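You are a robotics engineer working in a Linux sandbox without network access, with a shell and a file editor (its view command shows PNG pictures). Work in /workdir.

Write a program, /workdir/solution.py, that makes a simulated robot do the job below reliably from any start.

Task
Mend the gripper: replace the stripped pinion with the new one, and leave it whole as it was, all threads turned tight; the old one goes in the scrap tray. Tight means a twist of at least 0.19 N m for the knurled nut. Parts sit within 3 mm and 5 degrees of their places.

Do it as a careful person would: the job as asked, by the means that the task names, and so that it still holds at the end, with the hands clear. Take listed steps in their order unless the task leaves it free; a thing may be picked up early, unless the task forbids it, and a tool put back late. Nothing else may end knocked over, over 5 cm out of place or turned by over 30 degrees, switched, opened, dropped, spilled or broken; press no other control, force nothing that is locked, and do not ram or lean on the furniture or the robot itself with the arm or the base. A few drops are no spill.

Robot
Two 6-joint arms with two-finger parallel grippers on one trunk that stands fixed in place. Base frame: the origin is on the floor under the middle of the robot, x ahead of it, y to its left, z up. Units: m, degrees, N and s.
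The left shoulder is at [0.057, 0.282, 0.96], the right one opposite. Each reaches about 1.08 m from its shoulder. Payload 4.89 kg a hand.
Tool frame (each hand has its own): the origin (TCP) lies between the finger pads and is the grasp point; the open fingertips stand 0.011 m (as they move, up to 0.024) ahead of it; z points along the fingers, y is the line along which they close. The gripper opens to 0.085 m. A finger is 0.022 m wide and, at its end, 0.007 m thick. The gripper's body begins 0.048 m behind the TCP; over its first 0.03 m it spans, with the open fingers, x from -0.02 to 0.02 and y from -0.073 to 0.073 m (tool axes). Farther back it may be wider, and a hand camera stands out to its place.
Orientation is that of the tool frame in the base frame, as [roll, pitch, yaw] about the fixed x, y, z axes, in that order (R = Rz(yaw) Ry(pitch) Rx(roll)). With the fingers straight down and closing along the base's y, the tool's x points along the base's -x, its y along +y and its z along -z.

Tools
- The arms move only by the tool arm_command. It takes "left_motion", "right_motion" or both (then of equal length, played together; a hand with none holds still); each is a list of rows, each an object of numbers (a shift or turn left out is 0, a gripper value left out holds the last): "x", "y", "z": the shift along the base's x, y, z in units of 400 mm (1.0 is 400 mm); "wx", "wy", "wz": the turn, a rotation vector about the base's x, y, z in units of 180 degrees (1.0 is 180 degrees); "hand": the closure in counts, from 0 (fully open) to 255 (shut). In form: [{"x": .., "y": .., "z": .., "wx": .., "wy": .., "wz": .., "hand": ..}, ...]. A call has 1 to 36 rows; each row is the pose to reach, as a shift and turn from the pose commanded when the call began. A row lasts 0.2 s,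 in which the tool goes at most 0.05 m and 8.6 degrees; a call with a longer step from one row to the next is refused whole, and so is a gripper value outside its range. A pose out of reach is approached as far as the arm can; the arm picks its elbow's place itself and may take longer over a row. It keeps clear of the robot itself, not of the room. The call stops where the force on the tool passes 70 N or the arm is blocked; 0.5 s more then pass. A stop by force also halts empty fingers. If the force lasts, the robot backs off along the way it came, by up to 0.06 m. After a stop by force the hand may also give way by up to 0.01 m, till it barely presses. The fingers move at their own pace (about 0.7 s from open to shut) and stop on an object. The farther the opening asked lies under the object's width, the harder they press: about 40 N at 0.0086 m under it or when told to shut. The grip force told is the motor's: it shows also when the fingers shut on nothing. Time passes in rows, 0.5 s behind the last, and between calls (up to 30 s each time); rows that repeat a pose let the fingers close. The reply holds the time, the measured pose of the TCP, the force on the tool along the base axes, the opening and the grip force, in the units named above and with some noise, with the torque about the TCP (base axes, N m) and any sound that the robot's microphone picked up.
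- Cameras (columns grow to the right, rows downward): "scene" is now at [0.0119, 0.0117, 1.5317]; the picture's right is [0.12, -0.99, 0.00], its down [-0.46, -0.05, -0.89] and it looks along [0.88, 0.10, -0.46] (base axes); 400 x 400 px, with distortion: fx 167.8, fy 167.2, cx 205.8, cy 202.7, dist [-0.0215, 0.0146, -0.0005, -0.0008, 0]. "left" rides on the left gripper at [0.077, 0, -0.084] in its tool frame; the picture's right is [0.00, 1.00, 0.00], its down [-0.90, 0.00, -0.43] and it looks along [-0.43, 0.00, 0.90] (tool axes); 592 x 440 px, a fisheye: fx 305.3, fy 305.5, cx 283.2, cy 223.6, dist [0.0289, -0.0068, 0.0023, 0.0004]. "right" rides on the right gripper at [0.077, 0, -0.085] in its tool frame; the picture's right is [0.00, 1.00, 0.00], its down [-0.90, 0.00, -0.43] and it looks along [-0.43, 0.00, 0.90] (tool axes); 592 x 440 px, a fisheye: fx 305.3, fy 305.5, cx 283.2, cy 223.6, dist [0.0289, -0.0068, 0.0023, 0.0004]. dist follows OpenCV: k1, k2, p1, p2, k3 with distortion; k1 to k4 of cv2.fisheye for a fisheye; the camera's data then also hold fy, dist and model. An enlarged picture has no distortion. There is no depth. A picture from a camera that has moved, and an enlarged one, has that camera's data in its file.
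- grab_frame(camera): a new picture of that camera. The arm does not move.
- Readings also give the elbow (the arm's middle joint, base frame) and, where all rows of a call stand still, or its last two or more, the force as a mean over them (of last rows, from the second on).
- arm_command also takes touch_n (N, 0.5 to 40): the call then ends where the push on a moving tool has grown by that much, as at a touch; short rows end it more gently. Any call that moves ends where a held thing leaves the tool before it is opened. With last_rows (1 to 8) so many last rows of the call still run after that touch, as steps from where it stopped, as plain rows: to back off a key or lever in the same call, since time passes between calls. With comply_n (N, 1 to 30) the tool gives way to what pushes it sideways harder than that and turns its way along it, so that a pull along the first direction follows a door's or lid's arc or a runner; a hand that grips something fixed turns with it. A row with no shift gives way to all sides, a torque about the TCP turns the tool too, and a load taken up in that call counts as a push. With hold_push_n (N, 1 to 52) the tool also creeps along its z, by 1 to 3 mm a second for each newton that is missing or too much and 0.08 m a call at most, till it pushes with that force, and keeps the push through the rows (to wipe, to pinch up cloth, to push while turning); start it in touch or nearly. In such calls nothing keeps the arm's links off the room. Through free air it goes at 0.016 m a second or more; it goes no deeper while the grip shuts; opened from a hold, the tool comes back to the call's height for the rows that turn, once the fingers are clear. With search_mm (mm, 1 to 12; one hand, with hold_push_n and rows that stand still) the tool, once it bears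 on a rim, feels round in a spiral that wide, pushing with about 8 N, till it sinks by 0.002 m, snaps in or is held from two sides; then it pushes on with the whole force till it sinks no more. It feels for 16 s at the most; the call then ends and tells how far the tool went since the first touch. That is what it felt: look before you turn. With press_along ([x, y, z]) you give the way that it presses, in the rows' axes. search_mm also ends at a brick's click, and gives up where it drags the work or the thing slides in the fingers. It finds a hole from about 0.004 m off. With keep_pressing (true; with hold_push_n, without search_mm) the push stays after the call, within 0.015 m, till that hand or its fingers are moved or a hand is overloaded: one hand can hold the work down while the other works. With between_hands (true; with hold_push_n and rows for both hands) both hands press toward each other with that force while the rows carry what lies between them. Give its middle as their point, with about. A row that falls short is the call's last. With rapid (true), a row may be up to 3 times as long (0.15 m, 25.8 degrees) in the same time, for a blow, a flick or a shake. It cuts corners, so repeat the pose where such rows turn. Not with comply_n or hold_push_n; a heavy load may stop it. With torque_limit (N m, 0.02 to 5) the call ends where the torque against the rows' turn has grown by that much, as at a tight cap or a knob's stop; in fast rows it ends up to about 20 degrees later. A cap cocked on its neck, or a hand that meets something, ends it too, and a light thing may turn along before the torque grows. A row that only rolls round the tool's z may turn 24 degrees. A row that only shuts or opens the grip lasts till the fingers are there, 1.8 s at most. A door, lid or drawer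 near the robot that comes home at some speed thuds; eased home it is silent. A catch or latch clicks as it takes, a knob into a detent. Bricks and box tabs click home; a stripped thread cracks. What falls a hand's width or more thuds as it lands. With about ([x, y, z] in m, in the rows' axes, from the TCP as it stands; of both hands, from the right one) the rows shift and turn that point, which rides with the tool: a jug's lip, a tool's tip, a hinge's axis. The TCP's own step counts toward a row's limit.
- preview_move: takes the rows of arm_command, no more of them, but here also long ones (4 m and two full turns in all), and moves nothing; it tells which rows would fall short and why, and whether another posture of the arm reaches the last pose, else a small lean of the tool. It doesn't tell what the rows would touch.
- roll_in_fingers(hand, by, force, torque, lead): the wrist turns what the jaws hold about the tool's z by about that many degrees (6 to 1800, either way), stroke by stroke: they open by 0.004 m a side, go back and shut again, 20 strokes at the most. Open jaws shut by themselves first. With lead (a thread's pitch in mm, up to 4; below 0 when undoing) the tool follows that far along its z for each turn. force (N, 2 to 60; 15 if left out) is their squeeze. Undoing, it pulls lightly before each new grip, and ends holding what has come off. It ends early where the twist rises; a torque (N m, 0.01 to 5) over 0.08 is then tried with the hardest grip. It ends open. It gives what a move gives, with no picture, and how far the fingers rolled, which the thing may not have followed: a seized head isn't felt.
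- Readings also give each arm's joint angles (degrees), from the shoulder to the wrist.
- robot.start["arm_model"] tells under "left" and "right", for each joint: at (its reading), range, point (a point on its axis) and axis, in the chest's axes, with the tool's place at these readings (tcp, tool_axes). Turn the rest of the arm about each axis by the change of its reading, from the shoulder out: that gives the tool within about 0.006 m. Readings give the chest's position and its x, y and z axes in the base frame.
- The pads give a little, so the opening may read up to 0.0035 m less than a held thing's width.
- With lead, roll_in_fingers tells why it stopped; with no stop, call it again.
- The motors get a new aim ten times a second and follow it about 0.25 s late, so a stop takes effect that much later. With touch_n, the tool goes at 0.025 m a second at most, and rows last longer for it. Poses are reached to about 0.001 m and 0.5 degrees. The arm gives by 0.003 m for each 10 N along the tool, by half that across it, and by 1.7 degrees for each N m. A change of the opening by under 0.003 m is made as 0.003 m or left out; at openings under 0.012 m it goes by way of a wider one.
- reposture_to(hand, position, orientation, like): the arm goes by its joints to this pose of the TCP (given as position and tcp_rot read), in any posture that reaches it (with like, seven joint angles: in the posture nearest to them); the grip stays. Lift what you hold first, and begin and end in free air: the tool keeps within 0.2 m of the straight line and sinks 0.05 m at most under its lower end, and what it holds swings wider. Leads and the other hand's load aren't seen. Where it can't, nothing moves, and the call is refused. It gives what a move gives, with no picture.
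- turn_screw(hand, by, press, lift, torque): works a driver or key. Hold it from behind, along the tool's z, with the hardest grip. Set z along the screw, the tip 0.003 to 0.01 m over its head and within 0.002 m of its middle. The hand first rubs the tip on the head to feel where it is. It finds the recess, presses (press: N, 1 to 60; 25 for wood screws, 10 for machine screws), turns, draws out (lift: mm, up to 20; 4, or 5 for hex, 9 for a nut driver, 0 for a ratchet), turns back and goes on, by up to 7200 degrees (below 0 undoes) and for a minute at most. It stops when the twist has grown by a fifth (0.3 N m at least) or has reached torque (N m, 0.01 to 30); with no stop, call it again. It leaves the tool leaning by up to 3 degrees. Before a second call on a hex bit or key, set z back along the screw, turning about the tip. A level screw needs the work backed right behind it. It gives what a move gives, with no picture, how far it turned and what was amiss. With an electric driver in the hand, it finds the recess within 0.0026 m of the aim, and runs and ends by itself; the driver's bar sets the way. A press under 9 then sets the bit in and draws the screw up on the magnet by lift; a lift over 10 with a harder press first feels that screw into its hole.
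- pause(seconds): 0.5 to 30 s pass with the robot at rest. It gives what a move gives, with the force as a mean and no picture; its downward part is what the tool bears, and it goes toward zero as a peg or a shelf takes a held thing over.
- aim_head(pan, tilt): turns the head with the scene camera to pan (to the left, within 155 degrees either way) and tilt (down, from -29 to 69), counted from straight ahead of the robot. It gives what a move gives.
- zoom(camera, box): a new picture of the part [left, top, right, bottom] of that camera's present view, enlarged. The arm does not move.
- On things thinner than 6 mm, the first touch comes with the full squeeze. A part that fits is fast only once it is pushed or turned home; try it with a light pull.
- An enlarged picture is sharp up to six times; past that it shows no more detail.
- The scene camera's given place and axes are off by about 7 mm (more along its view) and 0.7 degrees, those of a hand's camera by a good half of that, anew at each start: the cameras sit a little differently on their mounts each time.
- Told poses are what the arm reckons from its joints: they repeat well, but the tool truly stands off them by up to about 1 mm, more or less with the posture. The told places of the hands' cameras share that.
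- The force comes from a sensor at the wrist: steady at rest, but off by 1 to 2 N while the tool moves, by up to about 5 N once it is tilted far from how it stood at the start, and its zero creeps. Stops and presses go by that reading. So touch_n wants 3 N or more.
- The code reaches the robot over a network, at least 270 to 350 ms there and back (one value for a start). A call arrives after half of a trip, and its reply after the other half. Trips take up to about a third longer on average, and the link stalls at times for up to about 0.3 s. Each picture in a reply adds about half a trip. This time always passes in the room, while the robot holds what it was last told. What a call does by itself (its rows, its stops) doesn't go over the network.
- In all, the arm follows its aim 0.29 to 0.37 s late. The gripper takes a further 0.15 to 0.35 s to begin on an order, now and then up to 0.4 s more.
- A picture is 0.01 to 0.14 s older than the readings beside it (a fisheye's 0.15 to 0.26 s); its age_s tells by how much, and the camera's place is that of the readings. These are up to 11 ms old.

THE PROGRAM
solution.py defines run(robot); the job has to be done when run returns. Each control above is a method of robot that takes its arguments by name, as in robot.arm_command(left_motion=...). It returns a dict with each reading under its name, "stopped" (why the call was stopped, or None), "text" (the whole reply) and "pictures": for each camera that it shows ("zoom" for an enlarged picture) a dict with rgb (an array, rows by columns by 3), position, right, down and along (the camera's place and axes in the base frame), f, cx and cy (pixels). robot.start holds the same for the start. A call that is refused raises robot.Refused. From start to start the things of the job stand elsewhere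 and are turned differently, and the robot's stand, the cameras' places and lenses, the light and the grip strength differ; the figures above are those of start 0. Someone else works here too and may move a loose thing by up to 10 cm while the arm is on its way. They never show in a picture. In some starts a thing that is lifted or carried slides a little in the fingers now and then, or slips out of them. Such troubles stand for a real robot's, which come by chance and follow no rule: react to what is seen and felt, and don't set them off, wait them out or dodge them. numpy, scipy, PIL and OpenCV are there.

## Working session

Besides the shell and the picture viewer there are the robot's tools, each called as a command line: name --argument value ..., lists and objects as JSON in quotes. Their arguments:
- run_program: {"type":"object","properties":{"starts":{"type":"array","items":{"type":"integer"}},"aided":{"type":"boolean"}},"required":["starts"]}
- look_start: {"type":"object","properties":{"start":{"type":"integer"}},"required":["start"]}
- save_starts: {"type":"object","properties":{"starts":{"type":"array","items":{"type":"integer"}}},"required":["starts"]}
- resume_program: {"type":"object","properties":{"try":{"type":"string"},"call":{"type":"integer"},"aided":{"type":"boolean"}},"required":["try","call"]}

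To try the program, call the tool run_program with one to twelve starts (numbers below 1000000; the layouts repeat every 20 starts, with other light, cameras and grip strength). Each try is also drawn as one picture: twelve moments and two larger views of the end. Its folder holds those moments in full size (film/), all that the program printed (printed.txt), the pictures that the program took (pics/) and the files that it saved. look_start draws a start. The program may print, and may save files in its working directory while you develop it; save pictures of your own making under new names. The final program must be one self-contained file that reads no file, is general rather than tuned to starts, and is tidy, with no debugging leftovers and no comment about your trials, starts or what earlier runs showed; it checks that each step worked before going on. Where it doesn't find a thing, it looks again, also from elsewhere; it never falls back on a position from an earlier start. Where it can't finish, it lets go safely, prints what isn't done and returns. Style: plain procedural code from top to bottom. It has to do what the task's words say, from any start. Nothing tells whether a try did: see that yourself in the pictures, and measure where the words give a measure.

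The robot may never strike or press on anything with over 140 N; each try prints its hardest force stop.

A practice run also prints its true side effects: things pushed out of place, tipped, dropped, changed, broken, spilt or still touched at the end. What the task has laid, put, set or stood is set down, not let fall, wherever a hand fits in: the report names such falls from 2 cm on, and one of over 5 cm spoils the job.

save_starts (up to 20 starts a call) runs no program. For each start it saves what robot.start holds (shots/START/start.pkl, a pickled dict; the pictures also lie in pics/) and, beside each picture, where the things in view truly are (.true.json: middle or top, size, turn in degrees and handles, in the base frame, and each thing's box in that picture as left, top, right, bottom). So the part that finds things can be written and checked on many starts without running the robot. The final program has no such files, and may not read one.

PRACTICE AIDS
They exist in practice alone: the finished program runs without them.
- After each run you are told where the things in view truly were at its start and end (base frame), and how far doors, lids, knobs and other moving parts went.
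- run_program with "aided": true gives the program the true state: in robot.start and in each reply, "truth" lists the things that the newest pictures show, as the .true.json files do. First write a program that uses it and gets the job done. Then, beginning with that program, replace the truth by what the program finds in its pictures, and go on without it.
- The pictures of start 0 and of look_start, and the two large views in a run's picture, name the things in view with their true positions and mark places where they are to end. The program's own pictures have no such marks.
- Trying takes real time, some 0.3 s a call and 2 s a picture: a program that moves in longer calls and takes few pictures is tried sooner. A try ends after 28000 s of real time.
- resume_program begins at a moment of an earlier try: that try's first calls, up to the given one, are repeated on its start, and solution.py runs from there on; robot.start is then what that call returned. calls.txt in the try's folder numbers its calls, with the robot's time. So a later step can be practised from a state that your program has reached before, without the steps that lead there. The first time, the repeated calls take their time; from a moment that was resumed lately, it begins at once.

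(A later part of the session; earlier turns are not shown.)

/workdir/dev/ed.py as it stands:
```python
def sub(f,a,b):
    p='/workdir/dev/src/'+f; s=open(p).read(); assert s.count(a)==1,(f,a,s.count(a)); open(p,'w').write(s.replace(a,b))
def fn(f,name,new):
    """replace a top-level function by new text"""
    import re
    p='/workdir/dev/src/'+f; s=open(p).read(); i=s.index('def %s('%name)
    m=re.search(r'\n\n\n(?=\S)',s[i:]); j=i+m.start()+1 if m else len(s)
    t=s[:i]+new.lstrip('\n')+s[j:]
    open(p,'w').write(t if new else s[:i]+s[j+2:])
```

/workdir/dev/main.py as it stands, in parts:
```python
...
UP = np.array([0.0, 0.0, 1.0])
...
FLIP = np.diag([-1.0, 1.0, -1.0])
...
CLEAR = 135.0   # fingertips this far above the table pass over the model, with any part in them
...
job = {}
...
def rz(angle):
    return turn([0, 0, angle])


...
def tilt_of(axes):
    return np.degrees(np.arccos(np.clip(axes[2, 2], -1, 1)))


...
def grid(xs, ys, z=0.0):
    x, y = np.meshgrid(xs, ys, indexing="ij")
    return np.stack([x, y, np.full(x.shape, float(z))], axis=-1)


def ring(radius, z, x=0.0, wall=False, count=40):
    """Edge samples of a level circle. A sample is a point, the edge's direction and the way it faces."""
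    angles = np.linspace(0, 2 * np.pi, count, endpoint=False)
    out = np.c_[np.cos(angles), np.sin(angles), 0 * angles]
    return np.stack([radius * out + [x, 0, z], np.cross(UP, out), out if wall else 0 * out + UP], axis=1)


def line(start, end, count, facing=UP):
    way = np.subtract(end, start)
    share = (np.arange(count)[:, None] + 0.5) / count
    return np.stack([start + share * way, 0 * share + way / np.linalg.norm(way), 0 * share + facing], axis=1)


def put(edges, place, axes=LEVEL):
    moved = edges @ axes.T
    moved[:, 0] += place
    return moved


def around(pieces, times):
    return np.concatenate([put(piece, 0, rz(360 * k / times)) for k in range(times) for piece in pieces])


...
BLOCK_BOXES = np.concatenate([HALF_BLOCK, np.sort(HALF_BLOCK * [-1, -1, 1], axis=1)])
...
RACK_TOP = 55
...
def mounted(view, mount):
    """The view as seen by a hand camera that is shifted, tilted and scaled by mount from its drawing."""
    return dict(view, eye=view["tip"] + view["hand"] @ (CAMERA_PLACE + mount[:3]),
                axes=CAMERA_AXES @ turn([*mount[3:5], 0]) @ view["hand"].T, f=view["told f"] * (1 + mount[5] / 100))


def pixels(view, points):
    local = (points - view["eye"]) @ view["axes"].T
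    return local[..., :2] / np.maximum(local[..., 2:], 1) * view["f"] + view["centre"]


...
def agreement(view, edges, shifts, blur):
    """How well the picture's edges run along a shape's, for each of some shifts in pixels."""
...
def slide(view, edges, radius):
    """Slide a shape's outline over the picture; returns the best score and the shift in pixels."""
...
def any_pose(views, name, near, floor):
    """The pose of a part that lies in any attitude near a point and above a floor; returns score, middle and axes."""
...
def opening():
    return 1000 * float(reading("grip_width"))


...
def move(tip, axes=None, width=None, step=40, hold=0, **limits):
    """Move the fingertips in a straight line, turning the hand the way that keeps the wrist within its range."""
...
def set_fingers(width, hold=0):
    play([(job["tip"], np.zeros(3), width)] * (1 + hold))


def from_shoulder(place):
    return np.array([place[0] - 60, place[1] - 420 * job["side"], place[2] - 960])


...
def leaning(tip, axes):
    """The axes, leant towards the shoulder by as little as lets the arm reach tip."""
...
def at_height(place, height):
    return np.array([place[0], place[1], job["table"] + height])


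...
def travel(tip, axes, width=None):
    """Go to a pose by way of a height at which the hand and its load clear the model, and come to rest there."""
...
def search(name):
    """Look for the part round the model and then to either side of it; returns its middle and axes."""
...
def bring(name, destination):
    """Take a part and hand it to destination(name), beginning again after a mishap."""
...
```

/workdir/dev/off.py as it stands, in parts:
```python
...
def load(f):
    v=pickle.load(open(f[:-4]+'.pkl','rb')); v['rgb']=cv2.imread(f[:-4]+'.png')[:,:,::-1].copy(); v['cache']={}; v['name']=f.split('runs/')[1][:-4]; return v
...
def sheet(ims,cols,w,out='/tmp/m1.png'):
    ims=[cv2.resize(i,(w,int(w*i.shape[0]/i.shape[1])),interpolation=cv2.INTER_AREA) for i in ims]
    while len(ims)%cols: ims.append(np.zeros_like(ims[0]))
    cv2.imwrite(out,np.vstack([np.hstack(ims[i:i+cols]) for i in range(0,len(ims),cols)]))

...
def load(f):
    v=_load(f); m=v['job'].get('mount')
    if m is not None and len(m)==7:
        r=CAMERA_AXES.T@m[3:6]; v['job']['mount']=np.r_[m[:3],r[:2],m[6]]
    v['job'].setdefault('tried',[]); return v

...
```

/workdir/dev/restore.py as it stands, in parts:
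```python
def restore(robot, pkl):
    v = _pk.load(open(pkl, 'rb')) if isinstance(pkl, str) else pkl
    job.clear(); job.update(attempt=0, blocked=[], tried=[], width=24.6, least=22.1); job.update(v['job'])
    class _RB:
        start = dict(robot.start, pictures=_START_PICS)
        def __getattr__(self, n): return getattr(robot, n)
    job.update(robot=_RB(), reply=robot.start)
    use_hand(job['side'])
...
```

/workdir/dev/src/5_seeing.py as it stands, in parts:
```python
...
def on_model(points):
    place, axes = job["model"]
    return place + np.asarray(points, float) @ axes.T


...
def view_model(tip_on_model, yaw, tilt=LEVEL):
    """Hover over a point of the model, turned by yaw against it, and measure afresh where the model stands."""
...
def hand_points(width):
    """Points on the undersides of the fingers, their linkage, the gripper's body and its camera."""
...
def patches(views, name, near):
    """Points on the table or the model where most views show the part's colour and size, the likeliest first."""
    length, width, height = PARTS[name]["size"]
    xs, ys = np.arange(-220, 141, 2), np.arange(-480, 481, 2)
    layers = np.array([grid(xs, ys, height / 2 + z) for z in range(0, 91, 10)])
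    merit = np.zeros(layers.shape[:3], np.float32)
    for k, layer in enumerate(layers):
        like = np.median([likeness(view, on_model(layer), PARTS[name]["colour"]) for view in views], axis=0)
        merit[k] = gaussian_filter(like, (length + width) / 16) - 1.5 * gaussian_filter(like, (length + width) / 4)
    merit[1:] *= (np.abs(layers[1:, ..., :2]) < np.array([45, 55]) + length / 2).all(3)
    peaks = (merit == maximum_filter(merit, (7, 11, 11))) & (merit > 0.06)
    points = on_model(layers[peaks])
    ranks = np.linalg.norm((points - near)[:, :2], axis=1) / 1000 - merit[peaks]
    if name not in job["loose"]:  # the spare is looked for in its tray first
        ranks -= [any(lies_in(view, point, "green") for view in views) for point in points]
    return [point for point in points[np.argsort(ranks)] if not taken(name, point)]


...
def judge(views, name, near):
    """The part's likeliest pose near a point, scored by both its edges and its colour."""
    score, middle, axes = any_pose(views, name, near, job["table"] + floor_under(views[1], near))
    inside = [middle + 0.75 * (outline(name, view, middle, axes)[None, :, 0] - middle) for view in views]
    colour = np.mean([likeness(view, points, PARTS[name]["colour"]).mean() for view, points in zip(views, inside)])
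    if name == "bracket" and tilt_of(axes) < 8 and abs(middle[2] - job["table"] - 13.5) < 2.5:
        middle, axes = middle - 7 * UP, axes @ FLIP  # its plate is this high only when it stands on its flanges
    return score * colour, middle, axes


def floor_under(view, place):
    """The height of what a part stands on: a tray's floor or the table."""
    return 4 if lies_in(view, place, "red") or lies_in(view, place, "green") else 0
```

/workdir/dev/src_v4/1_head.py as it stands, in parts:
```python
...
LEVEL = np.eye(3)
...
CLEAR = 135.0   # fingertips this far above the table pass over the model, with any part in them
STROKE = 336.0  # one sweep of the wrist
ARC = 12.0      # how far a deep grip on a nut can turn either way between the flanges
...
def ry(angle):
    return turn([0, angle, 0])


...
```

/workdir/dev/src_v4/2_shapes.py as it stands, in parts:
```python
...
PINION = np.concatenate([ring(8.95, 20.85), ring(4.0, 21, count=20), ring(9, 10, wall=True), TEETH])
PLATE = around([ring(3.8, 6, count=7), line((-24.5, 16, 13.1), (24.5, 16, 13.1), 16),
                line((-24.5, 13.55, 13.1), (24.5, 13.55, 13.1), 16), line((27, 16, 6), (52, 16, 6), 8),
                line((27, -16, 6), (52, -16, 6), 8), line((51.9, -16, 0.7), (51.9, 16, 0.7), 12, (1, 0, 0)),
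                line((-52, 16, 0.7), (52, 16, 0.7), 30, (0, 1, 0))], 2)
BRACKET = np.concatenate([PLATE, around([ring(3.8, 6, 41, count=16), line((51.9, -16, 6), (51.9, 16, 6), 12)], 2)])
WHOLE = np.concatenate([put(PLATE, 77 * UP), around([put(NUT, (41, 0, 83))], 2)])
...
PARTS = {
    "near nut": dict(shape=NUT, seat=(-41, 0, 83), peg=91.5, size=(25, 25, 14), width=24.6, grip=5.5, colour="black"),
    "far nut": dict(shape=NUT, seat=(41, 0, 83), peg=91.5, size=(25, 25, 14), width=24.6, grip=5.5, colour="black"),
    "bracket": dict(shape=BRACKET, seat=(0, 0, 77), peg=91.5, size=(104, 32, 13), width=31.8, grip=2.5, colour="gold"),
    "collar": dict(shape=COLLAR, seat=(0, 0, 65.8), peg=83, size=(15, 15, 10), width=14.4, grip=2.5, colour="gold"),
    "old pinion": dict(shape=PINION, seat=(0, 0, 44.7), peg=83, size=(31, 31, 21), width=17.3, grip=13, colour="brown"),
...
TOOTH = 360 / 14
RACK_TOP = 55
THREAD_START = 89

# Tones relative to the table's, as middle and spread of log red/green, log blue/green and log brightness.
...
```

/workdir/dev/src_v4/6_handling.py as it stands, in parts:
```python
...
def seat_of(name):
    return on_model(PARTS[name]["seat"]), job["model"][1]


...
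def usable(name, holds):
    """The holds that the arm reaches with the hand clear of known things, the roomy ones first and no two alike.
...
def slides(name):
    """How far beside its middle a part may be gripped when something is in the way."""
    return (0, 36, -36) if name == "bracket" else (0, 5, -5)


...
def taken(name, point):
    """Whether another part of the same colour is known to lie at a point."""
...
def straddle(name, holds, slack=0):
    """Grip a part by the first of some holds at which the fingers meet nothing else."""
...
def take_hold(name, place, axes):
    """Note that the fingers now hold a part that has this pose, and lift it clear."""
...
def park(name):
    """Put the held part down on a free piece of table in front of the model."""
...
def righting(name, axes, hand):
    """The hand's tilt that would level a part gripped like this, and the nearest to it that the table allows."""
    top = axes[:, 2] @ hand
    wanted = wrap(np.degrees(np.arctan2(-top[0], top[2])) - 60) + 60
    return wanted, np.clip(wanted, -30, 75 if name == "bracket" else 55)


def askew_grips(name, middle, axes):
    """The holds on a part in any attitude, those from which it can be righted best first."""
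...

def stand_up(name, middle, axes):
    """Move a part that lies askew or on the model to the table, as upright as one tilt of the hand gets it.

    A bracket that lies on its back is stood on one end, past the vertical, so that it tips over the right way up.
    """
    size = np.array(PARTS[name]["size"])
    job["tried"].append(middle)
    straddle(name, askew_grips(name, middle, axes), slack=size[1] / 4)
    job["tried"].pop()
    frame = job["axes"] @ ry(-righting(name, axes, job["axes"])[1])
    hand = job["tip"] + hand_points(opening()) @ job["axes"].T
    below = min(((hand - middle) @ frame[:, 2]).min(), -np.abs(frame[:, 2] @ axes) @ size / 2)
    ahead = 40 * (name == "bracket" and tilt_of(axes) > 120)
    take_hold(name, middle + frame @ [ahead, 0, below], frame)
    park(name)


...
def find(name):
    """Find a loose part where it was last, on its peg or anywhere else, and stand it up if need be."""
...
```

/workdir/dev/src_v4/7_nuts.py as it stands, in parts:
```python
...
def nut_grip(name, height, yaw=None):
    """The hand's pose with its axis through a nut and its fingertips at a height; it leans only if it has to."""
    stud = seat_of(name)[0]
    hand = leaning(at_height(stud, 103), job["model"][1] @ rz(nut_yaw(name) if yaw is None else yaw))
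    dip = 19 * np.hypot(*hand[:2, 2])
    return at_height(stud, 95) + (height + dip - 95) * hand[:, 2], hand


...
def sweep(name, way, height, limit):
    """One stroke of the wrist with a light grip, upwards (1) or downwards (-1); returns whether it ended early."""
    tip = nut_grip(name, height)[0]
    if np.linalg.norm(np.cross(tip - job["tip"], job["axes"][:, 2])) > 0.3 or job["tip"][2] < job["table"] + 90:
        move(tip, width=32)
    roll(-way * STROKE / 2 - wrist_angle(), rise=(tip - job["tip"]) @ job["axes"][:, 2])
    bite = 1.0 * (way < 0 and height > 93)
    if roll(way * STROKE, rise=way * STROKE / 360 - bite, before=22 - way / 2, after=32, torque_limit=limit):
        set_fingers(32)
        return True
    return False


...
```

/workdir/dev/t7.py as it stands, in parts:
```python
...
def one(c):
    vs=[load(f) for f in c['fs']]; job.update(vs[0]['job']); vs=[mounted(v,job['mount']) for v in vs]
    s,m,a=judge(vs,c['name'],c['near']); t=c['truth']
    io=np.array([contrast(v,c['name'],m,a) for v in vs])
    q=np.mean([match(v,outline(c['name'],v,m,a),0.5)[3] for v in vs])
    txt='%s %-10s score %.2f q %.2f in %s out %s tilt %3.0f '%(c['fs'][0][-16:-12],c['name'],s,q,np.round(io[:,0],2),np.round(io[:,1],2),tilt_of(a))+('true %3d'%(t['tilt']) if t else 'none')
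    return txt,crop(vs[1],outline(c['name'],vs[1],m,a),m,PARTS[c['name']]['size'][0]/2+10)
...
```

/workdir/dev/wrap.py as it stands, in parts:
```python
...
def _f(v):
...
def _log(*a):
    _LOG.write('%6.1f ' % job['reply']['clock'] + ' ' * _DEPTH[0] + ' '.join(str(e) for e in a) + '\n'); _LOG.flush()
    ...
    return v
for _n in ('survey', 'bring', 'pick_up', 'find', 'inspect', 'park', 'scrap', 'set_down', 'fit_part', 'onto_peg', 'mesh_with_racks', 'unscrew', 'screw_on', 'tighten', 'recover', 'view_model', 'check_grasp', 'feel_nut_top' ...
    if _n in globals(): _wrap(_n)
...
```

```bash
cd /workdir/dev; cat restore.py mkstate.py x8.py; grep -n "" /workdir/runs/040_start256/calls.txt | sed -n 100,125p | cut -c1-140; cat x6.py | head -40
```

```text
def restore(robot, pkl):
    v = _pk.load(open(pkl, 'rb')) if isinstance(pkl, str) else pkl
    job.clear(); job.update(attempt=0, blocked=[], tried=[], width=24.6, least=22.1); job.update(v['job'])
    class _RB:
        start = dict(robot.start, pictures=_START_PICS)
        def __getattr__(self, n): return getattr(robot, n)
    job.update(robot=_RB(), reply=robot.start)
    use_hand(job['side'])
_START_PICS = {k: dict(rgb=np.zeros((440, 592, 3), np.uint8), cx=283.2, cy=223.6, f=305.3) for k in ('left', 'right')}
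def truth_now(point=None):
    r = job['robot'].zoom(camera=job['hand'], box=[150, 100, 450, 400]) if point is None else job['robot'].grab_frame(camera=point)
    return r.get('truth') or []
def nut_truth(name):
    s = seat_of(name)[0]
    ts = [t for t in truth_now() if 'nut' in t['name'] and np.hypot(1000 * t['centre'][0] - s[0], 1000 * t['centre'][1] - s[1]) < 10]
    return ts[0]['yaw'] if ts else None
import pickle,base64,zlib,sys
v=pickle.load(open(sys.argv[1],'rb'))
b=base64.b64encode(zlib.compress(pickle.dumps({'job':v['job']}))).decode()
open('/workdir/dev/'+sys.argv[2],'w').write("\nimport base64 as _b64, zlib as _zl\nSTATE=_pk.loads(_zl.decompress(_b64.b64decode(%r)))\n"%b)
print({k:x for k,x in v['job'].items() if k in('held','fitted','side')}, list(v['job']['loose']))
def run(robot):
    restore(robot, STATE)
    try:
        name = 'new pinion'; job['loose'].pop(name, None); job['fitted'].add(name)
        _log('> mesh_with')
        restore_jaws(name)
    except Exception:
        _log(_tb.format_exc()); print(_tb.format_exc()[-900:])
100:100 253.0 s arm_command
101:101 254.3 s arm_command
102:102 256.3 s arm_command
103:103 256.5 s zoom
104:104 258.3 s arm_command
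105:105 264.2 s arm_command
106:106 266.1 s arm_command
107:107 267.7 s arm_command
108:108 269.2 s arm_command
109:109 271.0 s arm_command
110:110 272.7 s arm_command
111:111 273.0 s zoom
112:112 275.5 s arm_command
113:113 277.6 s arm_command
114:114 279.4 s arm_command
115:115 281.3 s arm_command
116:116 282.8 s arm_command
117:117 284.0 s arm_command
118:118 285.3 s arm_command
119:119 285.6 s zoom
120:120 286.1 s zoom
121:121 288.4 s arm_command
122:122 288.7 s zoom
123:123 290.6 s arm_command
124:124 290.9 s zoom
125:125 292.8 s arm_command
_wrap('spot', False)
def run(robot):
    job.clear()
    job.update(robot=robot, reply=robot.start, table=TABLE, held=None, loose={}, blocked=[], tried=[], fitted=set(PARTS) - {"new pinion"})
    try:
        find_model(); print('found', _f(job['mount']), job['table'], _f(job['model']))
        rise(); step_aside()
    except Mishap as e:
        print(e)
```

```bash
cd /workdir/dev; cat > t23.py <<'E'
from off import *
import re
FL = around([line((-24.5, y, 13.1), (24.5, y, 13.1), 16) for y in (16, 13.55)] + [line((24.5, s*14.8, 6), (24.5, s*14.8, 13), 3) for s in (-1,1)], 2)
for lg in sorted(glob.glob('/workdir/runs/0[2-4]*/log.txt')):
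    n=0
    for l in open(lg):
        m=re.search(r'judge\(\((\w+),(\w+),(\w+)\),bracket,\[(.*?)\]\) = \((.*?),',l)
        if not m or float(m.group(5))<0.1: continue
        n+=1
        if n>3: break
        d=os.path.dirname(lg)
        try: views=[load(d+'/'+m.group(k)+'.png') for k in (1,2,3)]
        except Exception as e: print(d,e); continue
        job.clear(); job.update(views[0]['job']); views=[mounted(v,job['mount']) for v in views]
        near=np.array(eval('['+m.group(4)+']'))
        s,mid,ax=any_pose(views,'bracket',near,job['table']+floor_under(views[1],near))
        place=mid-6.5*ax[:,2]
        fl=[float(agreement(v,put(FL,place,ax),grid([-1,0,1],[-1,0,1])[...,:2].reshape(-1,2),0.3).max()) for v in views]
        print(d[-12:],m.group(1),'score %.2f'%s,np.round((mid-job['model'][0])@job['model'][1],1),'tilt %.0f'%tilt_of(ax),np.round(fl,2),'%.2f'%np.mean(fl),[ (round(1000*t['centre'][2]),t['tilt']) for v in views[:1] for t in v['truth'] or [] if 'bracket' in t['name'] and 'centre' in t],flush=True)
E
timeout 560 python3 t23.py
```

```text
/031_start63 v041_examine score 0.53 [-88.8 178.4   6.9] tilt 3 [0.71 0.33 0.46] 0.50 [(746, 0)]
/031_start69 v070_examine score 0.38 [-104.2  186.9    7.5] tilt 2 [0.38 0.57 0.37] 0.44 [(746, 0)]
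/031_start70 v042_examine score 0.68 [-80.  -99.1   5.1] tilt 3 [0.53 0.68 0.66] 0.63 [(746, 0)]
035_start219 v040_examine score 0.76 [-80.3 186.1   6.5] tilt 2 [0.71 0.64 0.71] 0.69 [(746, 0)]
040_start254 v045_examine score 0.77 [-89.9 222.3   6.5] tilt 0 [0.72 0.65 0.7 ] 0.69 []
040_start256 v018_examine score 0.32 [ 1.2 27.6 64.5] tilt 5 [0.2  0.28 0.12] 0.20 []
040_start256 v026_examine score 0.42 [ 0.2 28.  68.5] tilt 0 [0.01 0.25 0.06] 0.11 []
040_start256 v034_examine score 0.42 [ 0.2 28.2 68.7] tilt 0 [0.01 0.27 0.06] 0.11 []
```

```bash
cd /workdir/dev; cat > t22.py <<'E'
from off import *
R='/workdir/runs/040_start256/'
ims=[]
J=np.array([[(-8,45,55),(8,51,112)],[(-8,42,84),(8,45,112)]],float)
J=np.concatenate([J,np.sort(J*[-1,-1,1],axis=1)+[0,1,0]])
for n in ('v014_seen_on_peg','v018_examine','v019_examine','v020_examine'):
    v=load(R+n+'.png'); job.update(v['job']); v=mounted(v,job['mount'])
    im=cv2.resize(v['rgb'][:,:,::-1],None,fx=2,fy=2,interpolation=cv2.INTER_CUBIC).copy()
    for box in [*J,*BLOCK_BOXES[[3,9]]]:
        c=np.array(list(product(*box.T)))
        p=(pixels(v,on_model(c))+0.5)*2-0.5
        for i in range(8):
            for j in range(i):
                if (c[i]!=c[j]).sum()==1: cv2.line(im,tuple(p[i].astype(int)),tuple(p[j].astype(int)),(0,255,0),1,cv2.LINE_AA)
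    ims.append(im)
sheet(ims[:2],2,900)
E
python3 t22.py
```

```text
(no output)
```

View /tmp/m1.png

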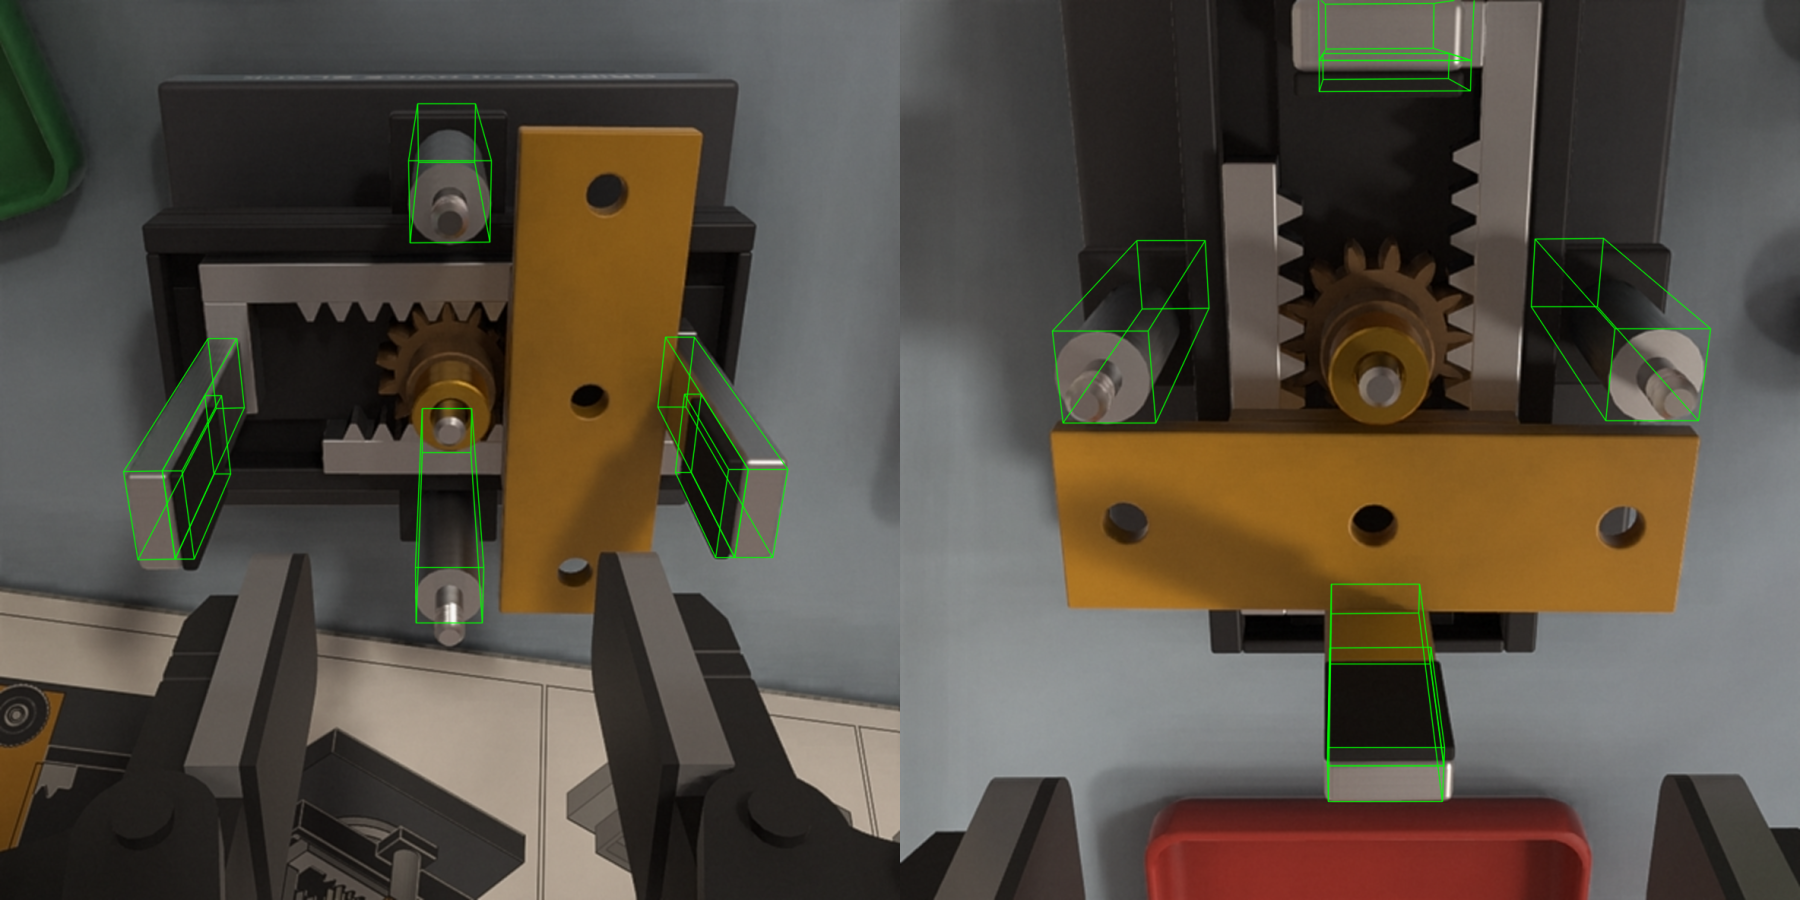

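```bash
cd /workdir/dev; python3 - <<'E'
from ed import sub, fn
sub('2_shapes.py','''PLATE = around([ring(3.8, 6, count=7), line((-24.5, 16, 13.1), (24.5, 16, 13.1), 16),
                line((-24.5, 13.55, 13.1), (24.5, 13.55, 13.1), 16), line((27, 16, 6), (52, 16, 6), 8),
                line((27, -16, 6), (52, -16, 6), 8), line((51.9, -16, 0.7), (51.9, 16, 0.7), 12, (1, 0, 0)),
                line((-52, 16, 0.7), (52, 16, 0.7), 30, (0, 1, 0))], 2)
''','''FLANGE = [line((-24.5, y, 13.1), (24.5, y, 13.1), 16) for y in (16, 13.55)]
PLATE = around([ring(3.8, 6, count=7), *FLANGE, *[line((27, y, 6), (52, y, 6), 8) for y in (16, -16)],
                line((51.9, -16, 0.7), (51.9, 16, 0.7), 12, (1, 0, 0)),
                line((-52, 16, 0.7), (52, 16, 0.7), 30, (0, 1, 0))], 2)
''')
sub('2_shapes.py','''RACK_TOP = 55
''','''RACK_TOP = 55
JAW_GAP = 80
''')
sub('5_seeing.py','''    if name == "bracket" and tilt_of(axes) < 8 and abs(middle[2] - job["table"] - 13.5) < 2.5:
        middle, axes = middle - 7 * UP, axes @ FLIP  # its plate is this high only when it stands on its flanges
''','''    if name == "bracket" and middle[2] > job["table"] + 11:  # if no flanges show, they are underneath
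        flanges = put(around(FLANGE, 2), middle - 6.5 * axes[:, 2], axes)
        if np.mean([slide(view, flanges, 0.3)[0] for view in views]) < 0.3:
            middle, axes = middle - 7 * axes[:, 2], axes @ FLIP
''')
sub('6_handling.py','''    return (0, 36, -36) if name == "bracket" else (0, 5, -5)''','''    return (0, 36, -36, 48, -48) if name == "bracket" else (0, 5, -5)''')
fn('6_handling.py','stand_up','''def shove(middle, axes):
    """Push the hemmed-in bracket along its length, away from the model's middle, so that one end comes to stand out."""
    along = np.degrees(np.arctan2(axes[1, 0], axes[0, 0]))
    way = rz(along)[:, 0] * np.sign(rz(along)[:, 0] @ (middle - on_model((30, 0, 0))))
    start = middle - 68 * way
    start[2] = max(start[2] - 4, job["table"] + 5)
    tip, hand, _ = usable("bracket", [(start, leaning(start, rz(along + yaw)), 0) for yaw in (0, 180, 90, -90)])[0]
    travel(at_height(tip, CLEAR), hand, 14)
    if not move(tip, hand, step=5, touch_n=5):
        move(tip + 21 * way, step=2, hold=1, touch_n=5)
    move(job["tip"] - 3 * way)


def stand_up(name, middle, axes):
    """Move a part that lies askew or on the model to the table, as upright as one tilt of the hand gets it.

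    A bracket that lies on its back is stood on one end, past the vertical, so that it tips over the right way up.
    If it can only be gripped off its middle, it is first laid down as it is.
    """
    size = np.array(PARTS[name]["size"])
    job["tried"].append(middle)
    holds = roomy(name, askew_grips(name, middle, axes))
    if holds or name != "bracket":
        straddle(name, holds, slack=size[1] / 4)
    else:
        shove(middle, axes)
        return
''')
E
sed -n '/^def usable/,/^def slides/p' src/6_handling.py
```

```text
def usable(name, holds):
    """The holds that the arm reaches with the hand clear of known things, the roomy ones first and no two alike.

    A hold is the hand's place and axes and the width of what it grips.
    """
    rooms = [(clearance(tip, hand, width + 11, name), tip, hand, width) for tip, hand, width in holds
             if -160 <= yaw_of(hand) * job["side"] <= 130 and reaches(tip, hand)]
    chosen = []
    for room, tip, hand, width in sorted(rooms, key=lambda entry: -min(entry[0] // 2, 2)):
        if room > 0 and all(np.linalg.norm((tip - other)[:2]) > 4 or abs(hand[:, 1] @ axes[:, 1]) < 0.9
                            for other, axes, _ in chosen):
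            chosen.append((tip, hand, width))
    if not chosen:
        raise Mishap(f"there is no room to grip the {name}")
    return chosen


def slides(name):
```

```bash
cd /workdir/dev; python3 - <<'E'
from ed import sub, fn
fn('6_handling.py','stand_up','''def stand_up(name, middle, axes):
    """Move a part that lies askew or on the model to the table, as upright as one tilt of the hand gets it.

    A bracket that lies on its back is stood on one end, past the vertical, so that it tips over the right way up.
    """
    size = np.array(PARTS[name]["size"])
    job["tried"].append(middle)
    try:
        holds = askew_grips(name, middle, axes)
    except Mishap:
        if name != "bracket":
            raise
        return shove(middle, axes)
    straddle(name, holds, slack=size[1] / 4)
    job["tried"].pop()
    if name == "bracket" and tilt_of(axes) > 120 and np.linalg.norm((job["tip"] - middle)[:2]) > 25:
        axes = axes @ FLIP  # held by one end, it is first laid down as it is
    _, y, z = (middle - job["model"][0]) @ job["model"][1]
    if z > RACK_TOP and abs(y) + size[1] / 2 > JAW_GAP / 2:  # it is drawn out from under the jaw's pad
        shift = UP - np.sign(y) * min(abs(y) + size[1] / 2 - JAW_GAP / 2, 4) * job["model"][1][:, 1]
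        move(job["tip"] + shift, step=1.5, touch_n=5)
        middle = middle + shift
    frame = job["axes"] @ ry(-righting(name, axes, job["axes"])[1])
    hand = job["tip"] + hand_points(opening()) @ job["axes"].T
    below = min(((hand - middle) @ frame[:, 2]).min(), -np.abs(frame[:, 2] @ axes) @ size / 2)
    ahead = 40 * (name == "bracket" and tilt_of(axes) > 120)
    take_hold(name, middle + frame @ [ahead, 0, below], frame)
    park(name)
''')
sub('5_seeing.py','''    return [point for point in points[np.argsort(ranks)] if not taken(name, point)]''',
'''    return [point for point in points[np.argsort(ranks)]
            if not taken(name, point) and np.linalg.norm(from_shoulder(point)[:2]) < REACH]''')
sub('1_head.py','''STROKE = 336.0 ''','''REACH = 1020.0  # how far from the shoulder a leaning hand can work
STROKE = 336.0 ''')
sub('7_nuts.py','''        set_fingers(32)
        return True
    return False
''','''        rode_off = opening() < PARTS[name]["width"] - 1.2
        set_fingers(32)
        if rode_off:  # a finger that climbs onto the nut can shift the model
            view_model(PARTS[name]["seat"], 0)
            move(*nut_grip(name, 106), step=20)
        return True
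    return False
''')
sub('wrap.py'.join(['../','']),"'restore_jaws')","'restore_jaws', 'shove')")
E
grep -n "def " src/6_handling.py | sed -n 24,34p; cat > t24.py <<'E'
from off import *
for side,(mx,my) in ((1,(877,50)),(-1,(877,-100)),(-1,(877,0)),(-1,(827,-50)),(1,(727,50))):
    job.update(side=side,table=740.)
    for sh in (-320,320):
        try: print(side,mx,my,sh,'%.0f'%tilt_of(leaning(np.array([mx-70,my+sh,970.]),LEVEL)),end='; ')
        except Mishap: print(side,mx,my,sh,'X',end='; ')
    print()
for r in (950,1000,1020,1050):
    p=np.array([60+r*0.8,420-r*0.6,885]); job['side']=1
    try: print(r,tilt_of(leaning(p,LEVEL)))
    except Mishap: print(r,'X')
E
python3 t24.py; awk 'length>120' src/*.py; python3 mkstate.py ../runs/040_start256/v013_view_model.pkl state256.py; cat > x9.py <<'E'
def run(robot):
    restore(robot, STATE)
    try:
        job['fitted'].discard('bracket'); job['loose']['bracket'] = (seat_of('bracket')[0] + 50 * UP, job['model'][1])
        bring('bracket', park)
        find('bracket'); print('done', _f(job['loose']['bracket']))
    except Exception:
        _log(_tb.format_exc()); print(_tb.format_exc()[-900:])
E
./build.sh dev restore.py state256.py x9.py
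```

```text
260:def scrap(name):
276:def examine(name, near):
289:def righting(name, axes, hand):
296:def askew_grips(name, middle, axes):
315:def shove(middle, axes):
328:def stand_up(name, middle, axes):
358:def search(name):
373:def find(name):
399:def probe(place, axes):
408:def line_up(name, yaw):
417:def onto_peg(name, axes):
1 877 50 -320 30; 1 877 50 320 0; 
-1 877 -100 -320 0; -1 877 -100 320 23; 
-1 877 0 -320 0; -1 877 0 320 39; 
-1 827 -50 -320 0; -1 827 -50 320 21; 
1 727 50 -320 8; 1 727 50 320 0; 
950 10.499999999999991
1000 21.999999999999996
1020 26.499999999999993
1050 34.999999999999986
{'held': None, 'fitted': {'bracket', 'old pinion', 'collar'}, 'side': -1} ['near nut', 'far nut']
1422 main.py
```

resume_program --try "040_start256" --call 117 --aided true

```text
start 256: the program ran to its end; ended at 1518 s after 455 calls; force stops 0; side effects: grip bridge on the floor; picture: runs/041_start256/film.png
truly, at the start (base frame, m): rack jaw middle [0.734, 0.01, 0.817], turned -90.0 degrees; rack jaw middle [0.72, -0.01, 0.817], turned 90.0 degrees; new pinion middle [0.661, -0.158, 0.754], turned -74.0 degrees; shaft bracket middle [0.727, 0.0, 0.823], turned -90.0 degrees; knurled nut middle [0.686, 0.0, 0.83], turned -90.0 degrees; knurled nut middle [0.768, 0.0, 0.83], turned -90.0 degrees; stripped pinion middle [0.727, -0.001, 0.795], turned 0.0 degrees; grip scrap top [0.727, 0.19, 0.744], turned -90.0 degrees; planet gear middle [0.677, -0.317, 0.755], turned -90.0 degrees; planet gear middle [0.757, -0.317, 0.755], turned -90.0 degrees; ring gear board middle [0.757, -0.415, 0.744], turned -90.0 degrees; ring gear middle [0.785, -0.462, 0.755], turned -90.0 degrees; hand knob middle [0.67, -0.515, 0.758], turned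 0.0 degrees; planet gear middle [0.837, -0.317, 0.755], turned -90.0 degrees; spares tray middle [0.661, -0.158, 0.749], turned -74.0 degrees; scrap tray middle [0.727, 0.19, 0.749], turned -90.0 degrees
truly, at the end (base frame, m): rack jaw middle [0.734, 0.011, 0.817], turned -90.0 degrees; rack jaw middle [0.72, -0.012, 0.817], turned 91.0 degrees; new pinion middle [0.661, -0.158, 0.754], turned -74.0 degrees; brass collar middle [0.727, 0.0, 0.811], turned -86.0 degrees; shaft bracket middle [0.319, 0.131, 0.006], turned -105.0 degrees; knurled nut middle [0.629, -0.045, 0.747], turned 80.0 degrees; knurled nut middle [0.625, 0.01, 0.747], turned 91.0 degrees; stripped pinion middle [0.727, -0.002, 0.795], turned 4.0 degrees; grip scrap top [0.728, 0.191, 0.744], turned -90.0 degrees; gripper body middle [0.727, 0.0, 0.785], turned -90.0 degrees; spares tray middle [0.661, -0.158, 0.749], turned -74.0 degrees; leaflet middle [0.942, 0.015, 0.873], turned -100.0 degrees; planet gear middle [0.757, -0.317, 0.755], turned -90.0 degrees; planet gear middle [0.837, -0.317, 0.755], turned -90.0 degrees; planet gear middle [0.677, -0.317, 0.755], turned -90.0 degrees; scrap tray middle [0.728, 0.191, 0.749], turned -90.0 degrees
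Trying again: the bracket can't be stood upright.
Trying again: something lies where the bracket was to go.
Trying again: the bracket slipped out of the fingers.
Trying again: the bracket can't be found.
Trying again: the bracket can't be found.
Trying again: the bracket can't be found.
Trying again: the bracket can't be found.
Traceback (most recent call last):
  File "solution.py", line 1514, in run
    bring('bracket', park)
    ~~~~~^^^^^^^^^^^^^^^^^
  File "solution.py", line 1449, in inner
    try: r = fn(*a, **k)
             ~~^^^^^^^^^
  File "solution.py", line 1360, in bring
    raise Mishap(f"the {name} couldn't be brought to its place")
<run_path>.Mishap: the bracket couldn't be brought to its place
```

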